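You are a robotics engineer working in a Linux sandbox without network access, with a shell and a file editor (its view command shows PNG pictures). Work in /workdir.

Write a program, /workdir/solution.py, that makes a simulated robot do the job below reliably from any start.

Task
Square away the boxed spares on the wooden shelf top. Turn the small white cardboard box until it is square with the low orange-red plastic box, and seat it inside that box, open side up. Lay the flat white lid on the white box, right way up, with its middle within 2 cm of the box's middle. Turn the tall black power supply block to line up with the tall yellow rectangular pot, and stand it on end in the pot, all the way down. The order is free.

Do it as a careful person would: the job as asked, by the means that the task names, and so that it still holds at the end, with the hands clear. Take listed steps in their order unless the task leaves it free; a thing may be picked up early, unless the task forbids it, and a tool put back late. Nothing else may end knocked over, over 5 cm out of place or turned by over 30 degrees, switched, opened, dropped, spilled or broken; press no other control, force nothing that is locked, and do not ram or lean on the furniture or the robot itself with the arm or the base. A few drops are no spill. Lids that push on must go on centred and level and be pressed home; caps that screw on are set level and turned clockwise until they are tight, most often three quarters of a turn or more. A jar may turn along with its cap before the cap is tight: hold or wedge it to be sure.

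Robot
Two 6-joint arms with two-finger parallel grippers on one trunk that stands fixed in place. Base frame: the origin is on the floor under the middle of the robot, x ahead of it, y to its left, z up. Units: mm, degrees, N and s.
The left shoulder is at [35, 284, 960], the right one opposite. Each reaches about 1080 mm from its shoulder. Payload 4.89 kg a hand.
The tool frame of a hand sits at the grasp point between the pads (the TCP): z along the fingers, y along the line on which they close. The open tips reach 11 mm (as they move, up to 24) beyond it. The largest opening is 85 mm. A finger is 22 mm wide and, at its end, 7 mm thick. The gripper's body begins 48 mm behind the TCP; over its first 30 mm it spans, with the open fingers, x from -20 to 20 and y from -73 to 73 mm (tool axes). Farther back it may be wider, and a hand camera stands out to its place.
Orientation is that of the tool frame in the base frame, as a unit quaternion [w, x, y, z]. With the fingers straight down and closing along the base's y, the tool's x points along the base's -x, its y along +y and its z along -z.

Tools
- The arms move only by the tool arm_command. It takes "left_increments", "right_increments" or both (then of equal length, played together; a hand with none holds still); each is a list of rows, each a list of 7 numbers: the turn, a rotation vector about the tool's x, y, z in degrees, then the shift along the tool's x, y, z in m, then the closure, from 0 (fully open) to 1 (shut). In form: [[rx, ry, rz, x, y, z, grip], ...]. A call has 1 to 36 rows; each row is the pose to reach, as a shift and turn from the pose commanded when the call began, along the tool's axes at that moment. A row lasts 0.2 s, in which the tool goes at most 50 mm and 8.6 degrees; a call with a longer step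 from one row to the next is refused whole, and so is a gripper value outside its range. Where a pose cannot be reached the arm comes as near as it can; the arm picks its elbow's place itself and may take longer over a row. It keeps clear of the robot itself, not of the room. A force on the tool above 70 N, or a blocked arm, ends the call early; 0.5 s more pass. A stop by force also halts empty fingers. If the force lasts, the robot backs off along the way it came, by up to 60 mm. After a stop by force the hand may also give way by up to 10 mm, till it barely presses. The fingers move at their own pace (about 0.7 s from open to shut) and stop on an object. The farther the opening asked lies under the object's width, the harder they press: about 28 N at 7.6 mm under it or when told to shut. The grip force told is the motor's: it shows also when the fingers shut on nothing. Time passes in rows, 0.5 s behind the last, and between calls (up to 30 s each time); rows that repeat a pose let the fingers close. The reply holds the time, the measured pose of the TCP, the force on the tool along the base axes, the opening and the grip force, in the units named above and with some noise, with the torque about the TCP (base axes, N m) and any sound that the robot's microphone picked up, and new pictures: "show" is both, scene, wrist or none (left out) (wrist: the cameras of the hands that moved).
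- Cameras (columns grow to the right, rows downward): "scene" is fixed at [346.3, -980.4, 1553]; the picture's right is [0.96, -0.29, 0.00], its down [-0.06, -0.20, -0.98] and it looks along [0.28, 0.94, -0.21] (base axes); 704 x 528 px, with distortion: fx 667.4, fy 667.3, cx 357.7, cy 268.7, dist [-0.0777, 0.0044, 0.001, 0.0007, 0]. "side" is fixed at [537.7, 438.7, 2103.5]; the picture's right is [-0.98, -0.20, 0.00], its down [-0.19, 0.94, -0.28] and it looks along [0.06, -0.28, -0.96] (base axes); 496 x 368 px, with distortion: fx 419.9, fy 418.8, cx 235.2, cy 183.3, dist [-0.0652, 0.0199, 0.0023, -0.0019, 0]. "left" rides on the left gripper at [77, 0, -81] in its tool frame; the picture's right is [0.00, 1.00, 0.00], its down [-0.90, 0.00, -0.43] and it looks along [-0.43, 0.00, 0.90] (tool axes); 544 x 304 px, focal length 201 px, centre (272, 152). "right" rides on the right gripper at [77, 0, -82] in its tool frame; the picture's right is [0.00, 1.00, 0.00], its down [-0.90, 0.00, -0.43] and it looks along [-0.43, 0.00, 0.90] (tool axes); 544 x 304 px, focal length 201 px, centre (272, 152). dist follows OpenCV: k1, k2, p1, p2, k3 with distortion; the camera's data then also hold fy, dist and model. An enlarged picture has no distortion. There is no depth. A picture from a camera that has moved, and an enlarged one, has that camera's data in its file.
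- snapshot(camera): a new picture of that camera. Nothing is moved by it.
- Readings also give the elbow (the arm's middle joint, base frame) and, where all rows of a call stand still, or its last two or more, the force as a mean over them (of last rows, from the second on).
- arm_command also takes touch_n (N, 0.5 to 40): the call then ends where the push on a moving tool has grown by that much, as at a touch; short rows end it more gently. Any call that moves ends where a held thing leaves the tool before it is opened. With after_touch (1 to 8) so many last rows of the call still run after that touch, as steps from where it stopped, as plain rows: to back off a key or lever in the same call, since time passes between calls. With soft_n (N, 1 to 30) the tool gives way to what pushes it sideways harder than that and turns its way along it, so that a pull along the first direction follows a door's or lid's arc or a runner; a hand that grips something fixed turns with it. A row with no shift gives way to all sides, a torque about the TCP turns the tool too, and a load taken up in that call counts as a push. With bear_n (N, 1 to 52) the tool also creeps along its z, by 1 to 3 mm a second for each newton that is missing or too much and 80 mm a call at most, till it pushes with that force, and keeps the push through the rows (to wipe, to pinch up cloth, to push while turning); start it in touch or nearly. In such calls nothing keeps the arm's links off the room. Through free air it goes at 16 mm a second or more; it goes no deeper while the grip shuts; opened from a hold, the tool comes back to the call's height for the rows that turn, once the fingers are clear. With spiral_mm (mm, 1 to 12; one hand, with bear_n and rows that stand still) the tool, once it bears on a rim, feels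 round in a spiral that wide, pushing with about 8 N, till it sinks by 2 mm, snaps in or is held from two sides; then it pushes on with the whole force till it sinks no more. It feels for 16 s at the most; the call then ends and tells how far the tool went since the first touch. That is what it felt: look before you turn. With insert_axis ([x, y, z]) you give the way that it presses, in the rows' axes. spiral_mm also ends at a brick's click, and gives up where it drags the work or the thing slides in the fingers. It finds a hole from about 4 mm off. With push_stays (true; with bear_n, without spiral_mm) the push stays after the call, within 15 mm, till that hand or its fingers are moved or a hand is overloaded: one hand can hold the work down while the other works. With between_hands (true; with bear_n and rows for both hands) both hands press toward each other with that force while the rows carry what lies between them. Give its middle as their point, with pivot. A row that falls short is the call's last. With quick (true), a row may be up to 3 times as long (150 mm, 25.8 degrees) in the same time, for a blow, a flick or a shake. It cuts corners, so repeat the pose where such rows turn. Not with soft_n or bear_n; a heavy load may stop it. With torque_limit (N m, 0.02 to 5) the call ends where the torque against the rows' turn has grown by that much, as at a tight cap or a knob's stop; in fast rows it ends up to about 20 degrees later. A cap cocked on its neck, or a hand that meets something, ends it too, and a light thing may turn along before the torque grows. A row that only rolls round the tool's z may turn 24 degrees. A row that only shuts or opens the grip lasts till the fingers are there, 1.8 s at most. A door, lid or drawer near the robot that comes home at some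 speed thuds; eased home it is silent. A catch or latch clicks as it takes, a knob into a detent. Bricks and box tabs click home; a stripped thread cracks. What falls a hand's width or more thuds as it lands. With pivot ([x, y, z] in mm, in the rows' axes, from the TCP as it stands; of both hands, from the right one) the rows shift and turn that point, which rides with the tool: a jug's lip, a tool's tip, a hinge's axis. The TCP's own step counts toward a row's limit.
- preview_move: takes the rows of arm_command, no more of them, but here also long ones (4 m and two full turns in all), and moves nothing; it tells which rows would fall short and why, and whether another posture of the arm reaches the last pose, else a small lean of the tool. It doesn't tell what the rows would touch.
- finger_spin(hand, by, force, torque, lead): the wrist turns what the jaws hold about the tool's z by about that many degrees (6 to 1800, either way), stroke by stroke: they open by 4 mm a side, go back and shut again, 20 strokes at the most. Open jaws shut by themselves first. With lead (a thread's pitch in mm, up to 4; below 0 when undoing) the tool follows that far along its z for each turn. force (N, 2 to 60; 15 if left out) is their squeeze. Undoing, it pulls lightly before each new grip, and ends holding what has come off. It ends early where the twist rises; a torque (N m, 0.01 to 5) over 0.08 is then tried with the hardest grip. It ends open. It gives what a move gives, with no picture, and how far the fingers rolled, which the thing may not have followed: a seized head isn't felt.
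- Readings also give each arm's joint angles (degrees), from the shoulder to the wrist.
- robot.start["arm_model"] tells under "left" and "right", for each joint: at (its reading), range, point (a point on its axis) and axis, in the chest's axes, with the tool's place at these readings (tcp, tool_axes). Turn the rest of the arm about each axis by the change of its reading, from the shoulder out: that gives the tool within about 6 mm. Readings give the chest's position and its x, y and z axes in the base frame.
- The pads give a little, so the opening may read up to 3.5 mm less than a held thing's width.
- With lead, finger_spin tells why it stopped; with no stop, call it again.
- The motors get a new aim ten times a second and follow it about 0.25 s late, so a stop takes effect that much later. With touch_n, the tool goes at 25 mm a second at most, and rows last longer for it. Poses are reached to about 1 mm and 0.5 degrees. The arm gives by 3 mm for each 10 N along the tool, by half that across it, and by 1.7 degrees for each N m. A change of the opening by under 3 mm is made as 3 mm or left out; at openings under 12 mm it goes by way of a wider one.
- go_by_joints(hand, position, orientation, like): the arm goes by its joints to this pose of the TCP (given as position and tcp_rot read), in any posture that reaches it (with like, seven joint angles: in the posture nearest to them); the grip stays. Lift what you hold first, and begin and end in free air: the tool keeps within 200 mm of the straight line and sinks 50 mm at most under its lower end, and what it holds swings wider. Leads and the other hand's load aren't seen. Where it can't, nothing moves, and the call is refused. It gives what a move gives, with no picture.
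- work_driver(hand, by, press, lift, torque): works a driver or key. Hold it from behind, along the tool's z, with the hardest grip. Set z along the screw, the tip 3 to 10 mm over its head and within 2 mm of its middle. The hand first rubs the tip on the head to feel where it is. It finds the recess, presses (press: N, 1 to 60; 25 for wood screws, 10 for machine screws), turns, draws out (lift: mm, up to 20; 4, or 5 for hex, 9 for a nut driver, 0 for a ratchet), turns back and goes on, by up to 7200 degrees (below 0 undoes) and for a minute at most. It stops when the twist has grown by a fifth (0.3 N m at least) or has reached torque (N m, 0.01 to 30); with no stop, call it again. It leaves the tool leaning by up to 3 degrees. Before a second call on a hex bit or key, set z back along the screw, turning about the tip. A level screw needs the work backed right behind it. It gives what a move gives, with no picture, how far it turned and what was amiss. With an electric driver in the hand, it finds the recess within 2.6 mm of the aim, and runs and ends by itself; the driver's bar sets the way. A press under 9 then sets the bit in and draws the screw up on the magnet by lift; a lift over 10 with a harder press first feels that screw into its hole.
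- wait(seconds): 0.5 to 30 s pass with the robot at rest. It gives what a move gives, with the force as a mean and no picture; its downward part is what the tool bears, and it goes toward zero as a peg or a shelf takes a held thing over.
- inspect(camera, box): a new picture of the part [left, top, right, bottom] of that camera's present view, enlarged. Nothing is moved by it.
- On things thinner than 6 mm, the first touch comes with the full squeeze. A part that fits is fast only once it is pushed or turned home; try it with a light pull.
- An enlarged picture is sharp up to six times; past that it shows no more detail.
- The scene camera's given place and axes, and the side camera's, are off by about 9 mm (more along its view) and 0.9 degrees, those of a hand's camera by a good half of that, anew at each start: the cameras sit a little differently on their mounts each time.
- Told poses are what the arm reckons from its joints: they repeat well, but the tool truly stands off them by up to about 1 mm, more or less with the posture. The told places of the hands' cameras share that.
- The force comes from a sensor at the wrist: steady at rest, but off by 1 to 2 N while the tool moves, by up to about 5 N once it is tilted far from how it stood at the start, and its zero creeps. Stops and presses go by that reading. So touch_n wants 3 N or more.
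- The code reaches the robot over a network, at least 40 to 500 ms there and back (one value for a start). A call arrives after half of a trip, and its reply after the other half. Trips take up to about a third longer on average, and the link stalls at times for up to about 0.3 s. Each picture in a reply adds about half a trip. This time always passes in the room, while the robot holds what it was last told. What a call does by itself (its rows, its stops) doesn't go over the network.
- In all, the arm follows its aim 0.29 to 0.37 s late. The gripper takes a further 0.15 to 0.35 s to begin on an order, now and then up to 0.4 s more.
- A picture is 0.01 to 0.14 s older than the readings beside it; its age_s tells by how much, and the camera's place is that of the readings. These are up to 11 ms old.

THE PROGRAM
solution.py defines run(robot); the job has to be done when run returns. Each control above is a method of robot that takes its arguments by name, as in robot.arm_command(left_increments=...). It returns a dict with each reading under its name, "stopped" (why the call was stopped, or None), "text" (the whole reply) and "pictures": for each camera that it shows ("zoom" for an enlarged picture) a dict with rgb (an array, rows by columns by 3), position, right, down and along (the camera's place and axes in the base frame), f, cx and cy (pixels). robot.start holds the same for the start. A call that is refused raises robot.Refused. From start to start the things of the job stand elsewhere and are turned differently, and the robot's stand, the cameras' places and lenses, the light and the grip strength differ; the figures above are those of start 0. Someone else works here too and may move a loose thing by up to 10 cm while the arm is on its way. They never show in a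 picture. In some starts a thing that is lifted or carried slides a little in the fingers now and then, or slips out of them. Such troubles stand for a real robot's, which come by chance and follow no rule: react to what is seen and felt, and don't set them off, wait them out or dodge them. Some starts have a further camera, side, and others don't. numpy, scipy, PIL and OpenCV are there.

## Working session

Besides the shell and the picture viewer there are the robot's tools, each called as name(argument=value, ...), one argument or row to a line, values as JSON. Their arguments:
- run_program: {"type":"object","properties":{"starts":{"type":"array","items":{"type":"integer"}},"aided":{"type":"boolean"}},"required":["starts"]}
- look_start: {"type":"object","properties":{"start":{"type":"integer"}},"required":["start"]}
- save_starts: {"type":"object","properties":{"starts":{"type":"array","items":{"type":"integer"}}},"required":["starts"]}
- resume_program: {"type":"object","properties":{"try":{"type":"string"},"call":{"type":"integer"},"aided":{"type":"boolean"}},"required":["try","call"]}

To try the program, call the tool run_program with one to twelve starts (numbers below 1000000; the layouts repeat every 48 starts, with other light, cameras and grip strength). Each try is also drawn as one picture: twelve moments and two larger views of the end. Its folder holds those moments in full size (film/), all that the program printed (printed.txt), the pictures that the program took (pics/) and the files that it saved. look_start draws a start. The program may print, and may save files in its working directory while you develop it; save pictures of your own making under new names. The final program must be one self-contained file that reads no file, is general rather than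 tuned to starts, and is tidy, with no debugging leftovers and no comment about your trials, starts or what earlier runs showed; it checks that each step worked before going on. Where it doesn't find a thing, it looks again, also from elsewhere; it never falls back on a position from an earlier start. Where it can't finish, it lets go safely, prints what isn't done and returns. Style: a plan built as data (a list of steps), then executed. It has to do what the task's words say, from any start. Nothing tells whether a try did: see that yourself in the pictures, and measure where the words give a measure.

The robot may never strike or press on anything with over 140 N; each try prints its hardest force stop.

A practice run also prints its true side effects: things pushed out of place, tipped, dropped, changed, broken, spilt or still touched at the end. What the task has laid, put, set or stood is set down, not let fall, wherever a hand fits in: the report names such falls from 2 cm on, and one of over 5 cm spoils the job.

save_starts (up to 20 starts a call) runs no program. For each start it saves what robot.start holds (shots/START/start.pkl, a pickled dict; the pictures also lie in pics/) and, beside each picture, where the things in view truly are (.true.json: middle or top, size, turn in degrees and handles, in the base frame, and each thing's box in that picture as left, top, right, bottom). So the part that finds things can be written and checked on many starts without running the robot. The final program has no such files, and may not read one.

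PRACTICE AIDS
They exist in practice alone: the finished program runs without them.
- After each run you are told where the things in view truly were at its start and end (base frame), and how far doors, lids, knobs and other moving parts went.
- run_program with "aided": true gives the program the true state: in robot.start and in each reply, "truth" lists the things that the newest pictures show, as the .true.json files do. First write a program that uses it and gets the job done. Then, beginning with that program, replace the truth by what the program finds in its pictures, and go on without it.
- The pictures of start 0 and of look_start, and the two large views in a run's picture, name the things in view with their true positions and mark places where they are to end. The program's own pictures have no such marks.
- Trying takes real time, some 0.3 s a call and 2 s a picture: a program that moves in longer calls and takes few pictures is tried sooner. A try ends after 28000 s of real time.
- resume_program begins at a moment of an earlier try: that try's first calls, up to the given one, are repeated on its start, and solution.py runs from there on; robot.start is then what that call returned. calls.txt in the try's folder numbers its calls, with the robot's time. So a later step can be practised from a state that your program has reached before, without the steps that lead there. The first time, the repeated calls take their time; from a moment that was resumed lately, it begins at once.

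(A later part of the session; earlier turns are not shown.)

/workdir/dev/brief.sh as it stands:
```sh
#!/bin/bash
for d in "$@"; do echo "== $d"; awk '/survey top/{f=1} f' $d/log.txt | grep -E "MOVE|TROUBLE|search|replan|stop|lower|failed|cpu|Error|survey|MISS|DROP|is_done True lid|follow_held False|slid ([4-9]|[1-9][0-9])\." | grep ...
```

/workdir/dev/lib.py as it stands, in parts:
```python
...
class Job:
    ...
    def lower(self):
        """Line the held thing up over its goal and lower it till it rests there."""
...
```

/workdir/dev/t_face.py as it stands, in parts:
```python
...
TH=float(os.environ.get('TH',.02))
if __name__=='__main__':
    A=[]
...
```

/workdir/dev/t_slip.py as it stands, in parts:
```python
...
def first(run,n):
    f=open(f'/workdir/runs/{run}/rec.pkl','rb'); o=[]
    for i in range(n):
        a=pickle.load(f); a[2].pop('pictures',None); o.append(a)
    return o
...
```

View /workdir/runs/035_start78/film.png

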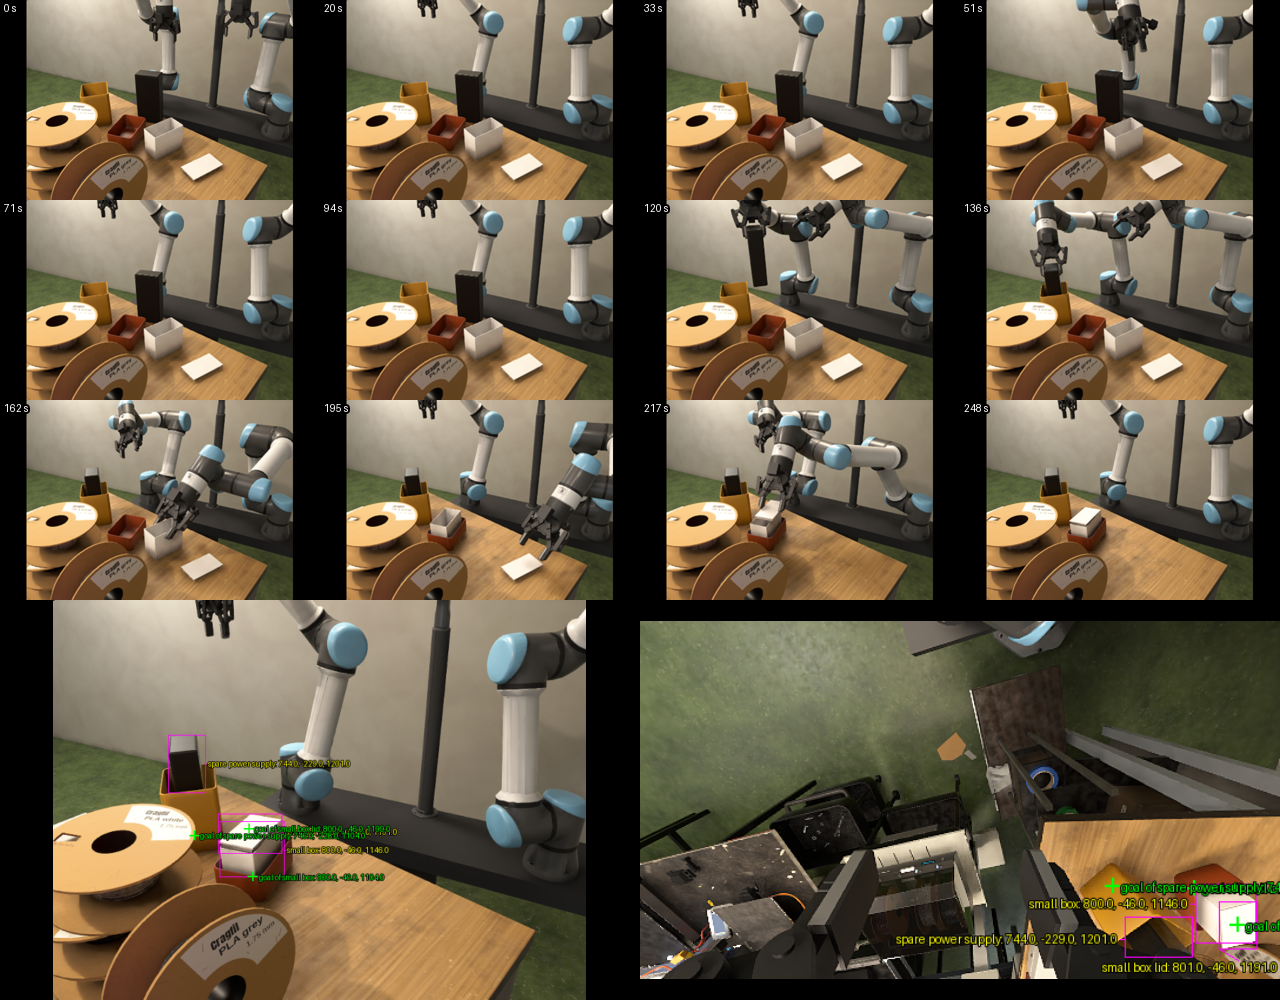

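```bash
cd /workdir && awk '/MOVE lift lid/{f=1} f' runs/035_start78/log.txt | cut -c1-260; grep -n "lid" runs/035_start78/log.txt | head -12 | cut -c1-260; ls runs/035_start78/pics | tail -40
```

```text
MOVE lift lid  tilt 0 box l t40 b4 z24 l0 h36 e33 c3.4 allow 0
#161 check ok lrs lid s0.88/189.0 d0.7(-0.0 0.2 0.5 y-0.0 t0.0/0) ev0.85 plugFalse
#165 check ok lrs lid s0.82/156.0 d0.8(-0.3 0.0 0.5 y-0.0 t0.0/0) ev0.73 plugFalse
#174 follow_held True llrss lid s0.46/161.0 d1.1(1.6 -0.7 -5.4 y-0.3 t6.4/0) box s0.77/112.0 d0.9(-0.9 -1.1 0.6 y-0.3 t0.0/0) -> (0.0 0.4 0.5 y-0.1 t0.3/0) slid 0.7 0.2
#178 follow_held True lrs lid s0.83/128.0 d1.2(-0.4 -0.5 0.6 y-0.2 t0.3/1) box s0.90/98.0 d0.8(-0.9 -1.0 0.7 y-0.4 t0.0/0) -> (-0.4 -0.5 0.6 y-0.2 t0.3/1) slid 0.4 0.1
#182 follow_held True lrs lid s0.39/150.0 d2.3(8.7 0.5 -3.0 y-0.4 t9.1/1) box s0.88/99.0 d0.8(-1.0 -0.8 0.7 y-0.5 t0.0/0) -> (-1.2 -0.8 0.2 y-0.3 t0.4/1) slid 0.7 0.1
#186 follow_held True lrs lid s0.84/125.0 d1.3(-1.7 -1.0 0.5 y-0.2 t0.4/1) box s0.84/80.0 d0.7(-1.0 -0.7 0.7 y-0.4 t0.0/0) -> (-1.7 -1.0 0.5 y-0.2 t0.4/1) slid 0.1 0.2
#190 follow_held True lrs lid s0.29/142.0 d2.0(5.7 0.7 -5.2 y-0.2 t11.4/0) box s0.85/58.0 d0.8(-1.2 -0.8 0.7 y-0.3 t0.0/0) -> (-1.6 -0.6 0.4 y-0.2 t0.3/0) slid 0.4 0.2
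#194 follow_held True lrs lid s0.28/143.0 d2.0(6.2 0.8 -4.9 y0.2 t10.9/1) box s0.86/61.0 d0.8(-1.2 -0.8 0.7 y-0.3 t0.0/0) -> (-1.2 -0.7 0.7 y0.2 t0.5/1) slid 0.3 0.1
#198 follow_held True lrs lid s0.30/140.0 d2.0(4.6 -0.0 -4.6 y-0.2 t9.1/0) box s0.86/62.0 d0.8(-1.2 -0.7 0.7 y-0.2 t0.0/0) -> (-1.3 -0.8 0.2 y-0.4 t0.1/0) slid 0.2 0.1
#202 follow_held True lrs lid s0.34/145.0 d1.9(4.9 0.0 -4.5 y-0.3 t9.0/0) box s0.86/62.0 d0.8(-1.2 -0.7 0.7 y-0.2 t0.0/0) -> (-1.3 -0.9 0.2 y-0.4 t0.1/0) slid 0.2 0.1
     #203 stop stopped in row 12 (left hand): the force on the tool changed by as much as 
#206 follow_held True lrs lid s0.85/120.0 d1.1(-2.0 -0.5 0.3 y0.2 t3.9/3) box s0.70/27.0 d0.9(-0.0 -0.4 -0.3 y-0.2 t0.0/0) -> (-2.0 -0.5 0.3 y0.2 t3.9/3) slid 0.9 3.0
#206 lower [-0.2  0.1  4.5]
#212 check ok lrs lid s0.90/192.0 d1.1(-0.1 -0.1 -0.1 y-0.1 t4.1/4) box s0.66/19.0 d1.3(-0.4 -0.4 0.7 y-0.3 t0.0/0) ev0.87 plugFalse
#212 is_done False lid true [ 1.  -0.2  0. ] y0 t4 seen [-1.7 -0.1  4.2] t4.1
#214 check ok rs block s0.64/80.0 d1.2(-0.1 -0.4 0.3 y-0.2 t0.0/0) pot s0.78/189.0 d1.0(-2.3 -0.5 -0.3 y0.7 t0.0/0)
#214 is_done True block true [ 2.2 -0.6  0. ] y1 t0 seen [-0.5 -0.8  0. ] t0.0
#217 check ok lrs box s0.76/31.0 d1.1(-0.5 -0.5 0.7 y-0.3 t0.0/0) tray s0.70/149.0 d0.9(-0.1 -0.1 0.1 y0.2 t0.0/0) lid s0.90/192.0 d1.1(-0.0 -0.1 -0.2 y-0.1 t4.0/4) ev0.88 plugFalse
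#217 is_done True box true [0. 0. 0.] y0 t0 seen [-0.4 -0.3  0. ] t0.0
#220 check ok lrs lid s0.89/192.0 d1.1(-0.0 -0.2 -0.1 y-0.1 t4.0/4) box s0.76/31.0 d1.1(-0.4 -0.5 0.7 y-0.3 t0.0/0) ev0.88 plugFalse
#220 is_done False lid true [ 1.  -0.2  0. ] y0 t4 seen [-1.8 -0.1  4.2] t4.0
#222 check ok rs block s0.65/80.0 d1.2(-0.1 -0.4 0.6 y-0.3 t0.0/0) pot s0.78/189.0 d1.1(-2.4 -0.5 0.1 y0.7 t0.0/0)
#222 is_done True block true [ 2.2 -0.6  0. ] y1 t0 seen [-0.4 -0.8  0. ] t0.0
#225 check ok lrs box s0.76/31.0 d1.1(-0.5 -0.5 0.7 y-0.4 t0.0/0) tray s0.69/149.0 d0.9(-0.3 -0.2 0.2 y0.2 t0.0/0) lid s0.90/192.0 d1.1(-0.1 -0.2 -0.2 y-0.1 t4.0/4) ev0.87 plugFalse
#225 is_done True box true [0. 0. 0.] y0 t0 seen [-0.3 -0.3  0. ] t0.0
#228 check ok lrs lid s0.88/192.0 d1.1(-0.2 -0.2 -0.1 y-0.1 t4.0/4) box s0.76/31.0 d1.1(-0.4 -0.5 0.7 y-0.3 t0.0/0) ev0.87 plugFalse
#228 is_done False lid true [ 1.  -0.2  0. ] y0 t4 seen [-1.7 -0.1  4.2] t4.0
#230 check ok rs block s0.65/80.0 d1.2(-0.1 -0.4 0.6 y-0.3 t0.0/0) pot s0.78/189.0 d1.1(-2.4 -0.5 0.1 y0.7 t0.0/0)
#230 is_done True block true [ 2.2 -0.6  0. ] y1 t0 seen [-0.4 -0.8  0. ] t0.0
#233 check ok lrs box s0.76/31.0 d1.1(-0.6 -0.6 0.7 y-0.4 t0.0/0) tray s0.69/149.0 d0.9(-0.3 -0.2 0.2 y0.2 t0.0/0) lid s0.90/192.0 d1.1(-0.2 -0.2 -0.2 y-0.1 t4.0/4) ev0.87 plugFalse
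#233 is_done True box true [0. 0. 0.] y0 t0 seen [-0.4 -0.4  0. ] t0.0
cpu 30 pics 158 rss 298
4:#16 search lid 0.94 (-3.8 4.1 0.5 y0.1 t0.0/0)
5:#16 align_camera True s tray s0.74/81.0 d0.9(-1.0 -1.1 -0.0 y0.1 t0.0/0) pot s0.58/110.0 d1.1(-2.4 -2.1 -0.2 y0.5 t0.0/0) box s0.91/98.0 d0.8(-1.0 0.2 0.4 y0.3 t0.0/0) lid s0.84/64.0 d1.0(-1.3 1.4 0.4 y0.3 t0.0/0)
11:#50 search lid 0.98 (-2.6 0.8 0.5 y-0.0 t0.0/0)
12:#50 adopt lllrrrllrrllrrlllllrrrlllrrrs tray s0.91/1260.0 d0.6(-0.6 -0.8 0.4 y0.1 t0.0/0) pot s0.94/1529.0 d0.6(-1.9 -0.4 -0.0 y0.4 t0.1/0) box s0.93/1758.0 d0.6(-0.8 -0.5 0.9 y0.2 t0.0/0) lid s0.99/1036.0 d0.6(-1.3 -0.3 0.6 y0.0 t0.0/0) block s0.93/1844.0 
19:#69 follow_held True lrs block s0.88/211.0 d1.0(-0.0 0.1 0.3 y0.3 t0.1/0) pot s0.85/236.0 d0.8(-0.7 -0.7 0.0 y0.1 t0.0/0) -> (-0.0 0.1 0.3 y0.3 t0.1/0) slid 0.5 0.1
20:#74 follow_held True lrss block s0.92/265.0 d1.0(-0.8 0.2 0.8 y0.3 t0.5/0) pot s0.85/267.0 d0.7(-2.0 -0.6 -0.1 y0.8 t0.0/0) -> (-0.8 0.2 0.8 y0.3 t0.5/0) slid 0.6 0.2
21:#79 follow_held True lrss block s0.94/242.0 d0.9(0.1 -0.6 0.7 y-0.3 t0.1/0) pot s0.84/249.0 d0.8(-1.9 -0.6 -0.2 y0.8 t0.0/0) -> (0.1 -0.6 0.7 y-0.3 t0.1/0) slid 0.2 0.1
22:#84 follow_held True lrss block s0.95/243.0 d0.9(-0.6 -0.4 0.1 y0.2 t0.4/0) pot s0.81/236.0 d0.8(-1.8 -0.5 -0.2 y0.7 t0.1/0) -> (-0.6 -0.4 0.1 y0.2 t0.4/0) slid 0.2 0.1
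23:#90 follow_held True llrss block s0.93/306.0 d0.8(-0.4 -0.1 0.3 y-0.3 t0.4/0) pot s0.83/264.0 d0.8(-1.8 -0.6 -0.3 y0.7 t0.1/0) -> (-0.4 -0.1 0.3 y-0.3 t0.4/0) slid 0.3 0.3
24:#96 follow_held True llrss block s0.93/305.0 d0.8(-0.2 -0.8 1.2 y-0.4 t0.1/0) pot s0.85/266.0 d0.8(-1.9 -0.6 -0.4 y0.7 t0.1/0) -> (-0.2 -0.8 1.2 y-0.4 t0.1/0) slid 0.2 0.2
34:#124 follow_held True lrs box s0.84/211.0 d0.8(0.2 -0.4 -0.3 y0.2 t0.3/0) tray s0.84/218.0 d0.7(-0.8 -1.4 -0.2 y-0.0 t0.0/0) -> (0.2 -0.4 -0.3 y0.2 t0.3/0) slid 1.1 0.2
35:#128 follow_held True lrs box s0.86/194.0 d0.9(0.4 -0.4 -0.1 y0.5 t0.5/1) tray s0.85/186.0 d0.7(-0.8 -1.4 -0.1 y-0.0 t0.0/0) -> (0.4 -0.4 -0.1 y0.5 t0.5/1) slid 0.6 0.4
241_zoom.json
241_zoom.png
242_zoom.json
242_zoom.png
243_zoom.json
243_zoom.png
244_zoom.json
244_zoom.png
245_zoom.json
245_zoom.png
246_zoom.json
246_zoom.png
247_zoom.json
247_zoom.png
248_zoom.json
248_zoom.png
249_zoom.json
249_zoom.png
250_zoom.json
250_zoom.png
251_zoom.json
251_zoom.png
252_zoom.json
252_zoom.png
253_zoom.json
253_zoom.png
254_zoom.json
254_zoom.png
255_zoom.json
255_zoom.png
256_zoom.json
256_zoom.png
257_zoom.json
257_zoom.png
258_zoom.json
258_zoom.png
259_zoom.json
259_zoom.png
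260_zoom.json
260_zoom.png
```

```bash
cd /workdir && W=250 dev/brief.sh runs/035_start96; W=250 dev/brief.sh runs/035_start79
```

```text
== runs/035_start96
#50 survey top 1099.5 t=100.7
MOVE lift block  tilt 0 None l t35 b0 z179 l0 h22 e31 c1.1 allow 0
#70 follow_held True lrs block s0.92/284.0 d0.9(1.1 -1.1 0.2) -> (1.1 -1.1 0.2) slid 23.8 0.1
#70 replan l t35 b5 z202 l0 h22 e24 c1.1
#75 lower [-0.5  0.4  0.4]
MOVE lift block  tilt 0 pot r t85 b20 z164 l6 h159 e29 c7.7 allow 0
     #99 stop stopped in row 9 (right hand): the held thing left the tool; the commanded 
#99 carry TROUBLE the right hand did not get there: stopped in row 9 (right hand): the held thing left the tool; the commanded pose is now the measured one
MOVE lift block  tilt 0 pot r t80 b22 z164 l6 h159 e30 c7.7 allow 0
#142 follow_held True lrs block s0.39/91.0 d4.5(10.3 9.7 4.0) pot s0.90/167.0 d0.7(-0.5 -0.4 -0.9) -> (0.1 0.1 0.0) slid 10.8 0.9
#142 lower [-1.4 -1.4 12.2]
#150 check MISS {'box'} ls box s0.58/65.0 d2.6(-0.6 0.1 0.0) tray s0.79/38.0 d1.2(0.4 -0.3 -0.3)
MOVE lift box  tilt 0 tray l t-20 b0 z79 l0 h79 e32 c1.4 allow 0
#205 follow_held True lrs box s0.85/78.0 d1.1(1.9 0.3 -1.5) tray s0.84/148.0 d0.7(1.6 -0.3 -0.9) -> (1.9 0.3 -1.5) slid 5.9 0.2
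#205 lower [0.6 0.3 5.9]
MOVE lift lid  tilt 0 box l t-15 b4 z24 l0 h36 e33 c2.4 allow 0
#276 lower [-0.   0.1  4.4]
#282 is_done True lid true [-0.6  0.8  0. ] y0 t0 seen [ 0.2 -0.2  0.2] t0.1
#291 is_done True lid true [-0.6  0.8  0. ] y0 t0 seen [ 0.4 -0.3  0.2] t0.1
cpu 31 pics 185 rss 304
== runs/035_start79
#42 survey top 1101.2 t=84.1
MOVE lift block  tilt 0 pot r t35 b0 z179 l0 h154 e60 c2.8 allow 0
#49 check MISS {'block'} lrs block s0.52/292.0 d1.0(1.8 -1.7 1.6)
#49 approach TROUBLE the power supply is not seen as it was
#57 check MISS {'block'} llrs block s0.54/350.0 d1.0(2.2 0.3 1.0) pot s0.86/315.0 d0.9(-1.1 2.2 0.5)
#62 check MISS {'block'} lrs block s0.52/355.0 d1.2(0.2 -5.8 1.8)
#65 search block 0.74 (1.0 -3.3 1.7)
MOVE lift block  tilt 0 pot r t-35 b0 z179 l0 h154 e60 c3.0 allow 0
#74 check MISS {'block'} lrs block s0.57/228.0 d0.9(1.9 -2.0 1.9)
#74 approach TROUBLE the power supply is not seen as it was
#83 check MISS {'block'} llrrs block s0.54/296.0 d1.0(2.3 -2.0 1.2) pot s0.90/357.0 d0.7(-0.9 0.3 0.4)
MOVE lift block  tilt 0 pot r t35 b0 z179 l0 h154 e41 c2.7 allow 0
#94 check MISS {'block'} lrs block s0.49/296.0 d1.0(1.0 -6.1 1.7)
#94 approach TROUBLE the power supply is not seen as it was
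#102 check MISS {'block'} llrs block s0.54/301.0 d0.9(1.4 -5.2 1.8) pot s0.83/255.0 d1.1(-1.3 2.8 1.4)
#103 aim failed
MOVE lift block  tilt 0 pot r t20 b0 z175 l0 h154 e40 c4.1 allow 0
#111 check MISS {'block'} lrs block s0.40/299.0 d1.0(-1.9 -11.0 1.9)
#111 approach TROUBLE the power supply is not seen as it was
#119 check MISS {'block'} llrs block s0.37/346.0 d1.0(-1.3 -9.1 1.6) pot s0.82/317.0 d0.9(-1.5 1.6 1.0)
MOVE lift block  tilt 0 pot r t-20 b0 z175 l0 h154 e40 c3.8 allow 0
MOVE lift block  tilt 0 pot r t30 b0 z177 l0 h154 e52 c2.5 allow 0
#155 check MISS {'block'} llrs block s0.53/348.0 d1.3(4.2 -0.3 1.6) pot s0.85/257.0 d1.0(-1.0 2.2 1.1)
MOVE lift block  tilt 0 pot r t15 b0 z173 l0 h154 e33 c4.8 allow 0
#166 check MISS {'block'} lrs block s0.52/307.0 d1.0(4.0 -6.7 1.6)
#166 approach TROUBLE the power supply is not seen as it was
#174 check MISS {'block'} llrs block s0.55/357.0 d0.9(4.0 -6.0 1.6) pot s0.88/257.0 d1.1(-0.4 0.3 0.9)
#175 aim failed
#178 check MISS {'block'} lrs block s0.55/327.0 d1.0(2.8 -7.8 1.6)
#181 search block 0.74 (-0.6 -0.5 1.7)
MOVE lift block  tilt 0 pot r t35 b0 z179 l0 h154 e60 c2.6 allow 0
#234 lower [-0.4  0.2  1.4]
MOVE lift box  tilt 0 tray r t0 b0 z76 l0 h79 e75 c0.9 allow 0
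#246 check MISS {'box'} lrs box s0.01/261.0 d2.1(-49.2 -20.9 1.4)
#246 approach TROUBLE the white box is not seen as it was
#253 check MISS {'box'} lrs box s0.02/258.0 d3.8(-48.2 -20.0 1.4) tray s0.81/206.0 d0.9(-0.9 -1.6 1.0)
#258 check MISS {'box'} lrs box s0.02/294.0 d2.3(-46.7 -18.8 1.4)
#261 search box 0.84 (-0.1 -0.8 1.4)
MOVE lift box  tilt 0 tray r t0 b0 z76 l0 h79 e72 c0.9 allow 0
#310 lower [ 0.3  0.2 -0.3]
MOVE lift lid  tilt 0 box r t15 b4 z24 l0 h36 e50 c4.0 allow 0
#363 lower [-0.1 -0.8  4.2]
#369 is_done True lid true [0. 0. 0.] y0 t0 seen [-0.1 -0.3  0. ] t0.0
#375 is_done True lid true [0. 0. 0.] y0 t0 seen [ 0.2 -0.3  0.2] t0.1
#378 check MISS {'block'} lrs block s0.56/66.0 d1.8(-0.8 0.9 1.2) pot s0.80/191.0 d1.4(-0.7 0.1 0.7)
#386 check MISS {'block'} lrs block s0.58/149.0 d1.1(-0.8 1.1 1.1) pot s0.89/262.0 d0.9(-0.8 0.7 0.5)
#397 is_done True lid true [0. 0. 0.] y0 t0 seen [-0.7 -0.1  0. ] t0.2
cpu 65 pics 250 rss 274
```

View /workdir/runs/035_start96/film.png

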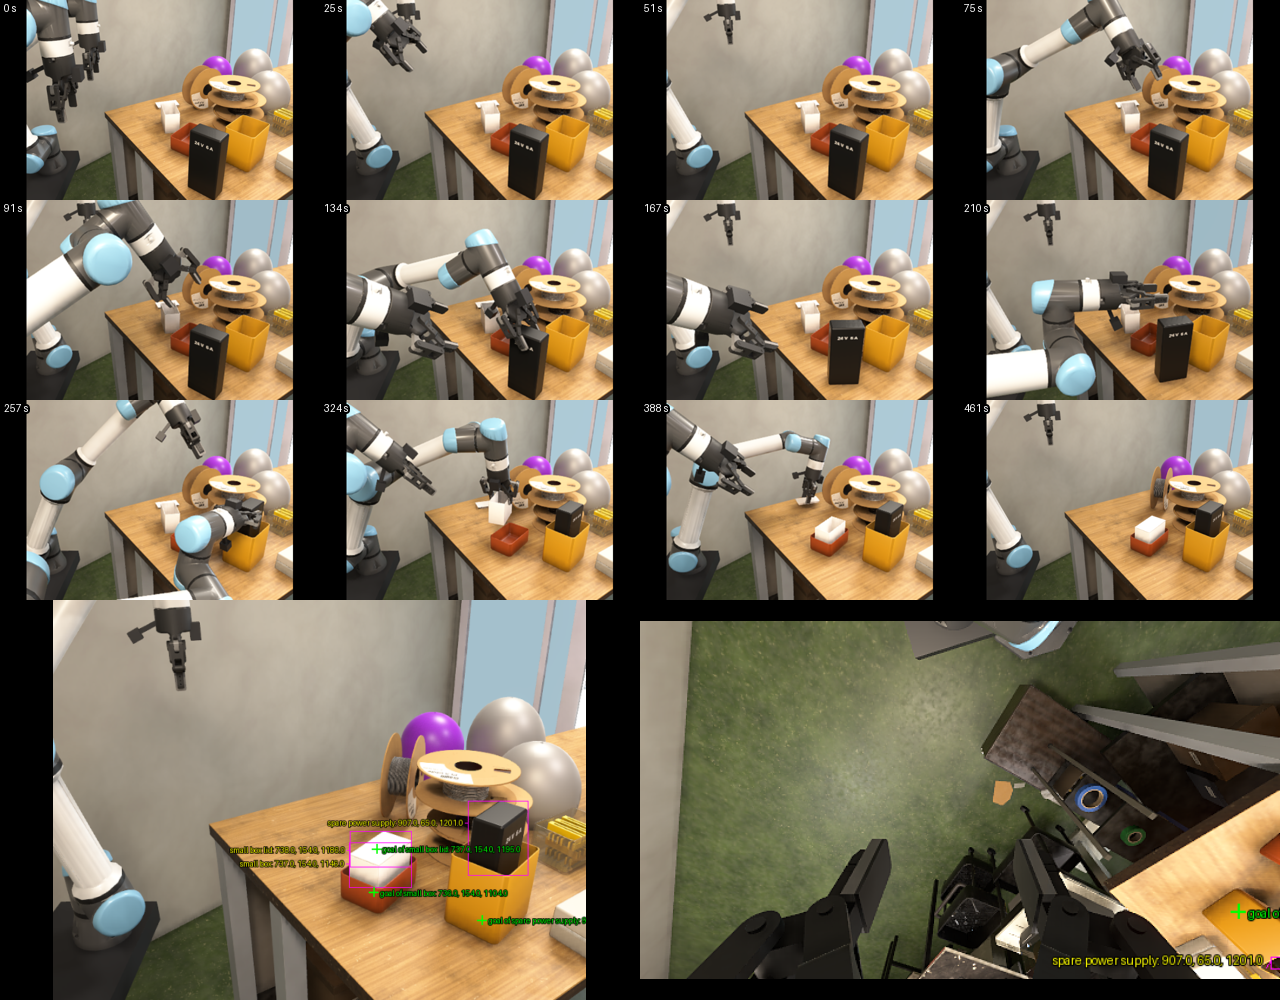

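View /workdir/runs/035_start79/film.png

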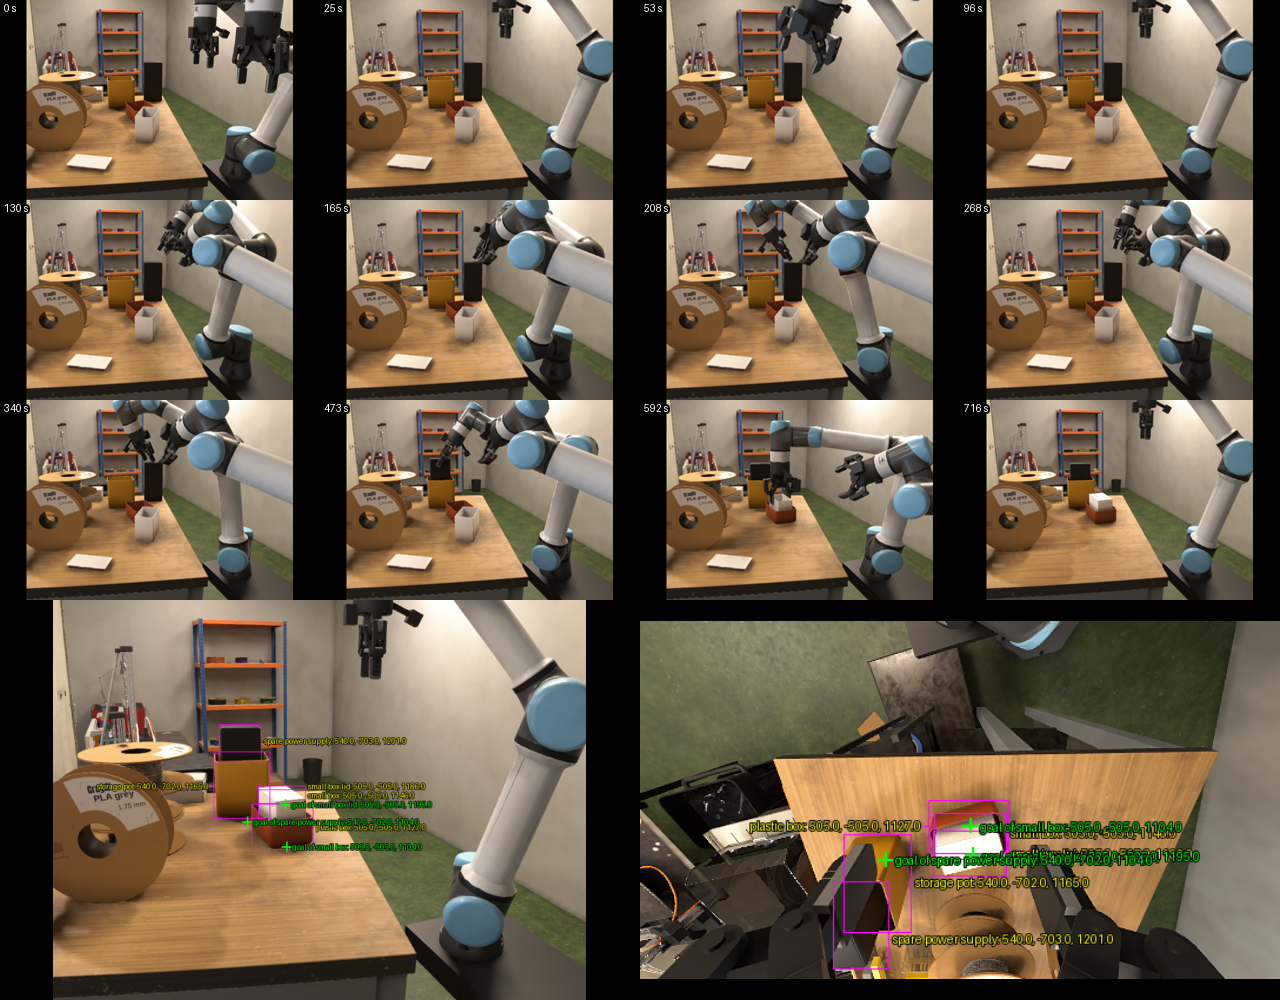

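```bash
cd /workdir && awk '/MOVE lift box/{f=1} f' runs/035_start96/log.txt | cut -c1-200; sed -n 140,293p runs/035_start96/calls.txt | grep -v inspect | cut -c1-150 | head -90; ls runs/035_start96/film; cat dev/mont.py; cat dev/rec.py
```

```text
MOVE lift box  tilt 0 tray l t-20 b0 z79 l0 h79 e32 c1.4 allow 0
#161 check ok lrs box s0.75/243.0 d0.7(0.8 -0.3 -0.2 y-0.1 t0.0/0)
#165 check ok lrs box s0.73/176.0 d0.7(1.0 -0.0 -0.2 y-0.2 t0.0/0)
#173 follow_held True lrss box s0.85/219.0 d1.0(0.1 -0.2 -1.0 y-0.3 t0.3/0) tray s0.89/202.0 d0.7(1.0 -0.0 -0.8 y0.7 t0.0/0) -> (0.1 -0.2 -1.0 y-0.3 t0.3/0) slid 1.2 0.4
#178 follow_held True lrss box s0.88/193.0 d1.0(0.7 -0.0 -1.5 y0.5 t0.1/0) tray s0.87/179.0 d0.7(1.0 0.1 -0.8 y0.8 t0.0/0) -> (0.7 -0.0 -1.5 y0.5 t0.1/0) slid 0.6 0.5
#183 follow_held True lrss box s0.82/197.0 d1.0(0.5 -0.1 -0.6 y-0.1 t0.5/1) tray s0.84/204.0 d0.7(1.1 0.0 -0.8 y0.7 t0.0/0) -> (0.5 -0.1 -0.6 y-0.1 t0.5/1) slid 0.3 0.4
#188 follow_held True lrss box s0.83/203.0 d0.9(1.1 0.4 -1.0 y0.7 t0.7/1) tray s0.86/211.0 d0.7(1.2 -0.2 -0.9 y0.6 t0.0/0) -> (1.1 0.4 -1.0 y0.7 t0.7/1) slid 0.3 0.2
#193 follow_held True lrss box s0.83/221.0 d0.9(0.9 0.8 -0.9 y0.6 t0.3/0) tray s0.91/193.0 d0.7(1.1 -0.3 -0.9 y0.7 t0.0/0) -> (0.9 0.8 -0.9 y0.6 t0.3/0) slid 0.3 0.3
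#197 follow_held True lrs box s0.85/184.0 d0.9(1.7 -0.2 -1.3 y0.1 t0.6/1) tray s0.87/134.0 d0.7(1.4 0.2 -0.9 y0.9 t0.0/0) -> (1.7 -0.2 -1.3 y0.1 t0.6/1) slid 0.4 0.2
#201 follow_held True lrs box s0.87/183.0 d0.9(1.7 -0.0 -1.4 y0.7 t0.1/0) tray s0.87/145.0 d0.7(1.4 0.2 -1.0 y0.9 t0.0/0) -> (1.7 -0.0 -1.4 y0.7 t0.1/0) slid 0.3 0.2
     #202 stop stopped in row 23 (left hand): the force on the tool changed by as much as 
#205 follow_held True lrs box s0.85/78.0 d1.1(1.9 0.3 -1.5 y0.7 t0.1/0) tray s0.84/148.0 d0.7(1.6 -0.3 -0.9 y0.7 t0.0/0) -> (1.9 0.3 -1.5 y0.7 t0.1/0) slid 5.9 0.2
#205 lower [0.6 0.3 5.9]
#211 check ok lrs box s0.93/144.0 d0.7(1.6 -0.1 -0.4 y0.5 t0.0/0) tray s0.87/172.0 d0.7(1.4 -0.4 -0.9 y0.6 t0.0/0)
#211 is_done True box true [ 0.6 -0.8  0. ] y0 t0 seen [ 0.9 -0.8  0. ] t0.0
#214 check ok lrs lid s0.90/88.0 d1.5(0.5 0.1 -0.0 y0.1 t0.0/0) box s0.93/144.0 d0.7(1.5 -0.1 -0.3 y0.5 t0.0/0) ev0.93 plugFalse
#214 is_done False lid true [-216.5 -275.6  -81. ] y-35 t0 seen [218.3 274.8 -81. ] t0.0
MOVE lift lid  tilt 0 box l t-15 b4 z24 l0 h36 e33 c2.4 allow 0
#220 check ok lrs lid s0.91/192.0 d0.7(0.1 -0.6 -0.3 y0.1 t0.0/0) ev0.86 plugFalse
#224 check ok lrs lid s0.87/154.0 d0.7(-0.1 -0.8 -0.3 y0.0 t0.0/0) ev0.79 plugFalse
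#232 follow_held True lrrs lid s0.85/138.0 d1.0(-0.6 -0.2 -0.6 y0.1 t0.2/0) box s0.90/92.0 d0.8(0.8 -0.4 -0.4 y0.5 t0.0/0) -> (-0.6 -0.2 -0.6 y0.1 t0.2/0) slid 0.5 0.3
#236 follow_held True lrs lid s0.87/140.0 d0.9(0.1 -0.9 -1.0 y0.1 t0.5/1) box s0.90/92.0 d0.8(0.9 -0.4 -0.3 y0.5 t0.0/0) -> (0.1 -0.9 -1.0 y0.1 t0.5/1) slid 0.8 0.1
#240 follow_held True lrs lid s0.85/135.0 d0.9(-0.2 0.0 -0.6 y-0.1 t0.6/1) box s0.89/93.0 d0.8(1.0 -0.4 -0.3 y0.5 t0.0/0) -> (-0.2 0.0 -0.6 y-0.1 t0.6/1) slid 0.4 0.1
#244 follow_held True lrs lid s0.85/128.0 d0.9(0.4 -0.2 -0.1 y-0.5 t0.4/1) box s0.82/84.0 d0.8(1.2 -0.3 -0.3 y0.5 t0.0/0) -> (0.4 -0.2 -0.1 y-0.5 t0.4/1) slid 0.4 0.1
#248 follow_held True lrs lid s0.84/125.0 d0.8(0.9 0.1 -0.6 y0.5 t0.4/0) box s0.86/77.0 d0.7(1.1 -0.5 -0.3 y0.6 t0.0/0) -> (0.9 0.1 -0.6 y0.5 t0.4/0) slid 0.4 0.0
#252 follow_held True lrs lid s0.86/128.0 d0.8(0.6 -0.3 -0.1 y-0.4 t0.4/0) box s0.84/51.0 d0.8(1.1 -0.3 -0.3 y0.7 t0.0/0) -> (0.6 -0.3 -0.1 y-0.4 t0.4/0) slid 0.2 0.1
#256 follow_held True lrs lid s0.85/132.0 d0.9(0.7 -0.8 -0.3 y-0.3 t0.6/1) box s0.82/46.0 d0.8(1.2 -0.2 -0.2 y0.6 t0.0/0) -> (0.7 -0.8 -0.3 y-0.3 t0.6/1) slid 0.1 0.1
#260 follow_held True lrs lid s0.86/129.0 d0.9(0.6 -0.8 -0.4 y-0.3 t0.2/0) box s0.82/46.0 d0.8(1.2 -0.2 -0.2 y0.6 t0.0/0) -> (0.6 -0.8 -0.4 y-0.3 t0.2/0) slid 0.5 0.0
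#264 follow_held True lrs lid s0.84/129.0 d0.9(0.8 -0.9 -0.2 y-0.3 t0.2/0) box s0.82/46.0 d0.8(1.2 -0.2 -0.2 y0.7 t0.0/0) -> (0.8 -0.9 -0.2 y-0.3 t0.2/0) slid 0.3 0.1
#268 follow_held True lrs lid s0.85/129.0 d0.9(0.8 -0.9 -0.3 y-0.3 t0.2/0) box s0.82/46.0 d0.8(1.3 -0.1 -0.2 y0.6 t0.0/0) -> (0.8 -0.9 -0.3 y-0.3 t0.2/0) slid 0.2 0.1
#272 follow_held True lrs lid s0.84/129.0 d0.9(0.6 -0.3 -0.3 y-0.3 t0.4/0) box s0.82/46.0 d0.8(1.3 -0.1 -0.2 y0.6 t0.0/0) -> (0.6 -0.3 -0.3 y-0.3 t0.4/0) slid 0.2 0.1
     #273 stop stopped in row 12 (left hand): the force on the tool changed by as much as 
#276 follow_held True lrs lid s0.85/129.0 d0.9(0.2 0.1 -1.1 y0.3 t0.1/0) box s0.68/21.0 d0.9(1.3 0.1 -1.2 y0.5 t0.0/0) -> (0.2 0.1 -1.1 y0.3 t0.1/0) slid 0.3 0.1
#276 lower [-0.   0.1  4.4]
#282 check ok lrs lid s0.90/188.0 d0.9(0.3 0.2 0.0 y0.4 t0.1/0) box s0.64/18.0 d0.9(1.1 0.1 -0.2 y0.5 t0.0/0) ev0.91 plugFalse
#282 is_done True lid true [-0.6  0.8  0. ] y0 t0 seen [ 0.2 -0.2  0.2] t0.1
#285 check ok lrs block s0.67/97.0 d1.0(1.8 0.5 -0.2 y0.8 t0.0/0) pot s0.93/259.0 d0.8(0.6 -1.1 -0.8 y-0.3 t0.0/0)
#285 is_done True block true [-4.2  0.   0. ] y0 t0 seen [-2.3  0.3  0. ] t0.0
#288 check ok lrs box s0.64/18.0 d0.9(0.8 -0.1 -0.2 y0.6 t0.0/0) tray s0.85/172.0 d0.7(0.8 -0.4 -0.8 y0.7 t0.0/0) lid s0.89/188.0 d0.8(0.4 0.4 0.0 y0.4 t0.2/0) ev0.94 plugFalse
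#288 is_done True box true [ 0.6 -0.8  0. ] y0 t0 seen [ 0.9 -0.5  0. ] t0.0
#291 check ok lrs lid s0.90/188.0 d0.9(0.3 0.2 0.0 y0.4 t0.1/0) box s0.64/18.0 d0.9(0.8 0.1 -0.2 y0.6 t0.0/0) ev0.91 plugFalse
#291 is_done True lid true [-0.6  0.8  0. ] y0 t0 seen [ 0.4 -0.3  0.2] t0.1
cpu 31 pics 185 rss 304
141 259.6 s snapshot
143 262.4 s arm_command
144 263.9 s wait
145 266.6 s arm_command
151 272.6 s arm_command
152 277.1 s arm_command
156 285.6 s arm_command
157 290.8 s arm_command
158 295.8 s arm_command
162 301.1 s arm_command
166 304.2 s arm_command
167 306.1 s arm_command
168 307.5 s wait
169 309.5 s arm_command
174 314.5 s arm_command
179 319.0 s arm_command
184 323.6 s arm_command
189 328.2 s arm_command
194 332.7 s arm_command
198 336.2 s arm_command
202 343.5 s arm_command
206 347.2 s arm_command
207 348.7 s wait
208 351.3 s arm_command
215 361.0 s arm_command
216 368.9 s arm_command
217 373.6 s arm_command
221 379.0 s arm_command
225 382.1 s arm_command
226 384.6 s arm_command
227 386.0 s wait
228 388.1 s arm_command
233 398.6 s arm_command
237 402.5 s arm_command
241 406.4 s arm_command
245 410.3 s arm_command
249 414.3 s arm_command
253 417.8 s arm_command
257 421.1 s arm_command
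261 424.2 s arm_command
265 427.2 s arm_command
269 430.3 s arm_command
273 435.5 s arm_command
277 439.0 s arm_command
278 440.4 s wait
279 442.9 s arm_command
292 456.2 s arm_command
293 460.9 s arm_command
00_0s.png
01_25s.png
02_51s.png
03_75s.png
04_91s.png
05_134s.png
06_167s.png
07_210s.png
08_257s.png
09_324s.png
10_388s.png
11_461s.png
import pickle,sys,numpy as np,cv2
cam=sys.argv[1]; ss=[int(x) for x in sys.argv[3:]]
ims=[]
for s in ss:
    d=pickle.load(open(f'shots/{s}/start.pkl','rb'))
    if cam not in d['pictures']: continue
    im=d['pictures'][cam]['rgb'].copy()
    cv2.putText(im,str(s),(5,25),0,0.8,(255,0,0),2); ims.append(im)
n=3
h=max(i.shape[0] for i in ims);w=max(i.shape[1] for i in ims)
ims=[np.pad(i,((0,h-i.shape[0]),(0,w-i.shape[1]),(0,0))) for i in ims]
while len(ims)%n: ims.append(ims[0]*0)
M=np.vstack([np.hstack(ims[i:i+n]) for i in range(0,len(ims),n)])
cv2.imwrite(sys.argv[2],M[...,::-1])
import pickle
class Rec:
    """records calls and replies"""
    def __init__(s,robot):
        s.r=robot; s.start=robot.start; s.Refused=robot.Refused; s.log=['start']; s.truth=robot.start.get('truth')
        s.f=open('rec.pkl','wb'); pickle.dump(('start',{},robot.start),s.f)
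    def __getattr__(s,name):
        f=getattr(s.r,name)
        def call(**k):
            out=f(**k); s.log.append(name); pickle.dump((name,k,out),s.f); s.f.flush()
            if out.get('truth') is not None: s.truth=out['truth']
            return out
        return call
```

```bash
cd /workdir && cat > /tmp/m.py <<'EOF'
import pickle,sys,numpy as np,cv2
def load(run):
    f=open(f'/workdir/runs/{run}/rec.pkl','rb'); out=[]
    while True:
        try: out.append(pickle.load(f))
        except EOFError: return out
if __name__=='__main__':
    R=load(sys.argv[1]); lo,hi=int(sys.argv[2]),int(sys.argv[3]); cams=sys.argv[4].split(',')
    ims=[]
    for i in range(lo,hi+1):
        n,k,o=R[i]
        if n in('inspect','snapshot') and k['camera'] in cams:
            im=list(o['pictures'].values())[0]['rgb']; s=min(420/im.shape[1],320/im.shape[0]); im=cv2.resize(im,None,fx=s,fy=s,interpolation=cv2.INTER_AREA)
            im=np.pad(im,((0,320-im.shape[0]),(0,420-im.shape[1]),(0,0))); cv2.putText(im,f"{i} {k['camera']}",(5,20),0,0.6,(0,255,0),2); ims.append(im)
    ims=ims[:16]
    while len(ims)%4: ims.append(ims[0]*0)
    cv2.imwrite('/tmp/m.png',np.vstack([np.hstack(ims[i:i+4]) for i in range(0,len(ims),4)])[...,::-1])
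EOF
python /tmp/m.py 035_start96 209 244 scene,left; python - <<'EOF'
import sys; sys.path.insert(0,'/tmp')
from m import *
R=load('035_start96')
for i in range(150,293):
    n,k,o=R[i]
    if n in('arm_command','wait'): print(i,n,[h for h in k if 'incr' in h],np.round(o['left_position']),o['left_force'],np.round(o['right_position']),o['right_force'],[l for l in o['text'].splitlines() if 'sound' in l.lower() or 'heard' in l.lower()])
EOF
```

```text
151 arm_command ['left_increments'] [ 586.  308. 1373.] [-0.3, -0.5, -0.2] [ 858.   18. 1286.] [0.4, 5.2, 3.3] []
152 arm_command ['right_increments'] [ 586.  307. 1373.] [-0.4, -0.4, -0.2] [ 537.  168. 1395.] [0.6, 2.4, 1.8] []
156 arm_command ['right_increments'] [ 586.  307. 1373.] [-0.6, -0.4, 0.3] [ 331. -481. 1430.] [0.0, -0.3, 0.7] []
157 arm_command ['left_increments'] [ 673.  277. 1225.] [1.9, 1.2, 2.3] [ 331. -481. 1430.] [0.0, -0.2, 0.6] []
158 arm_command ['right_increments'] [ 673.  277. 1225.] [1.8, 1.2, 2.0] [ 481.   59. 1376.] [-0.4, 3.2, 1.7] []
162 arm_command ['left_increments'] [ 671.  294. 1179.] [1.2, 0.7, 1.9] [ 481.   59. 1377.] [-0.2, 2.9, 1.5] []
166 arm_command ['left_increments'] [ 671.  293. 1178.] [1.6, 1.4, 2.2] [ 481.   59. 1376.] [-0.4, 3.1, 1.6] []
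167 arm_command ['left_increments'] [ 671.  293. 1178.] [2.1, 1.4, 2.9] [ 481.   59. 1377.] [-0.3, 2.9, 1.3] []
168 wait [] [ 671.  293. 1178.] [1.9, 1.3, 2.6] [ 481.   59. 1377.] [-0.5, 3.1, 1.6] []
169 arm_command ['left_increments'] [ 671.  294. 1200.] [1.2, 1.0, 1.0] [ 481.   59. 1376.] [-0.3, 3.0, 1.5] []
174 arm_command ['left_increments'] [ 683.  267. 1262.] [1.4, 1.3, 1.4] [ 481.   59. 1376.] [-0.4, 3.1, 1.7] []
179 arm_command ['left_increments'] [ 696.  242. 1261.] [1.3, 0.9, 1.1] [ 481.   59. 1376.] [-0.2, 3.2, 1.7] []
184 arm_command ['left_increments'] [ 707.  217. 1261.] [1.0, 1.0, 1.4] [ 481.   59. 1376.] [-0.1, 3.2, 1.6] []
189 arm_command ['left_increments'] [ 720.  192. 1261.] [1.5, 0.9, 1.5] [ 481.   59. 1376.] [-0.7, 3.1, 1.6] []
194 arm_command ['left_increments'] [ 731.  166. 1260.] [1.0, 1.0, 1.2] [ 481.   59. 1376.] [-0.9, 3.3, 1.5] []
198 arm_command ['left_increments'] [ 737.  154. 1261.] [1.0, 0.9, 0.9] [ 481.   59. 1376.] [-0.8, 3.3, 1.8] []
202 arm_command ['left_increments'] [ 737.  154. 1188.] [1.2, 1.0, 1.7] [ 481.   59. 1376.] [-0.6, 3.2, 1.9] []
206 arm_command ['left_increments'] [ 737.  154. 1188.] [1.3, 1.0, 2.0] [ 481.   59. 1376.] [-0.6, 3.1, 1.6] []
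207 wait [] [ 737.  154. 1188.] [0.9, 0.9, 2.0] [ 481.   59. 1376.] [-0.3, 3.2, 1.6] []
208 arm_command ['left_increments'] [ 725.  140. 1235.] [1.1, 0.9, 1.5] [ 481.   59. 1376.] [-0.3, 3.3, 1.8] []
215 arm_command ['right_increments'] [ 726.  140. 1235.] [1.3, 0.8, 1.6] [ 330. -480. 1430.] [0.7, 0.5, 0.4] []
216 arm_command ['left_increments'] [ 675.  499. 1171.] [0.2, 0.7, -0.1] [ 330. -480. 1430.] [0.0, 0.1, 0.8] []
217 arm_command ['right_increments'] [ 675.  499. 1171.] [0.1, 0.1, 0.0] [ 489.   34. 1399.] [0.3, 3.0, 1.9] []
221 arm_command ['left_increments'] [ 661.  496. 1123.] [0.5, 0.0, -0.1] [ 489.   34. 1399.] [0.0, 3.4, 1.7] []
225 arm_command ['left_increments'] [ 661.  495. 1123.] [0.2, -0.1, -0.2] [ 489.   34. 1399.] [0.0, 3.2, 1.9] []
226 arm_command ['left_increments'] [ 661.  495. 1123.] [0.2, -0.1, 0.0] [ 489.   34. 1399.] [0.1, 3.2, 1.7] []
227 wait [] [ 661.  495. 1123.] [-0.1, -0.2, 0.2] [ 489.   34. 1399.] [0.1, 3.0, 1.9] []
228 arm_command ['left_increments'] [ 661.  495. 1145.] [-0.2, 0.2, -0.8] [ 489.   34. 1399.] [0.4, 3.2, 1.8] []
233 arm_command ['left_increments'] [ 712.  284. 1240.] [0.8, 1.4, 1.4] [ 489.   34. 1399.] [0.2, 3.2, 1.9] []
237 arm_command ['left_increments'] [ 718.  257. 1240.] [1.3, 0.9, 1.3] [ 489.   34. 1399.] [0.2, 3.0, 1.8] []
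241 arm_command ['left_increments'] [ 726.  228. 1240.] [1.3, 1.1, 1.4] [ 489.   34. 1399.] [0.0, 3.3, 1.7] []
245 arm_command ['left_increments'] [ 731.  200. 1239.] [1.0, 1.0, 1.3] [ 489.   34. 1399.] [0.2, 3.1, 1.7] []
249 arm_command ['left_increments'] [ 738.  171. 1240.] [0.6, 0.8, 0.7] [ 489.   34. 1399.] [0.1, 3.1, 1.9] []
253 arm_command ['left_increments'] [ 741.  157. 1240.] [0.9, 0.7, 1.1] [ 489.   34. 1399.] [0.3, 3.4, 1.8] []
257 arm_command ['left_increments'] [ 740.  158. 1240.] [0.9, 1.0, 1.1] [ 489.   34. 1399.] [0.3, 3.2, 1.8] []
261 arm_command ['left_increments'] [ 741.  159. 1240.] [0.5, 1.0, 1.0] [ 489.   34. 1399.] [0.5, 3.1, 1.8] []
265 arm_command ['left_increments'] [ 740.  158. 1240.] [0.7, 0.9, 1.3] [ 489.   34. 1399.] [0.6, 3.1, 1.5] []
269 arm_command ['left_increments'] [ 741.  158. 1240.] [0.8, 0.7, 1.0] [ 489.   34. 1399.] [0.2, 3.3, 1.8] []
273 arm_command ['left_increments'] [ 741.  158. 1208.] [0.9, 0.8, 1.0] [ 489.   34. 1399.] [0.2, 3.3, 1.5] []
277 arm_command ['left_increments'] [ 741.  158. 1208.] [1.0, 0.8, 1.3] [ 489.   34. 1399.] [0.2, 2.9, 1.6] []
278 wait [] [ 741.  158. 1208.] [0.9, 0.9, 1.5] [ 489.   34. 1399.] [0.5, 3.5, 1.5] []
279 arm_command ['left_increments'] [ 732.  148. 1256.] [0.2, 1.1, 0.9] [ 489.   34. 1399.] [0.2, 3.0, 1.8] []
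292 arm_command ['left_increments'] [ 330.  481. 1429.] [0.4, 0.4, 0.1] [ 489.   34. 1399.] [-0.5, 3.3, 2.1] []
```

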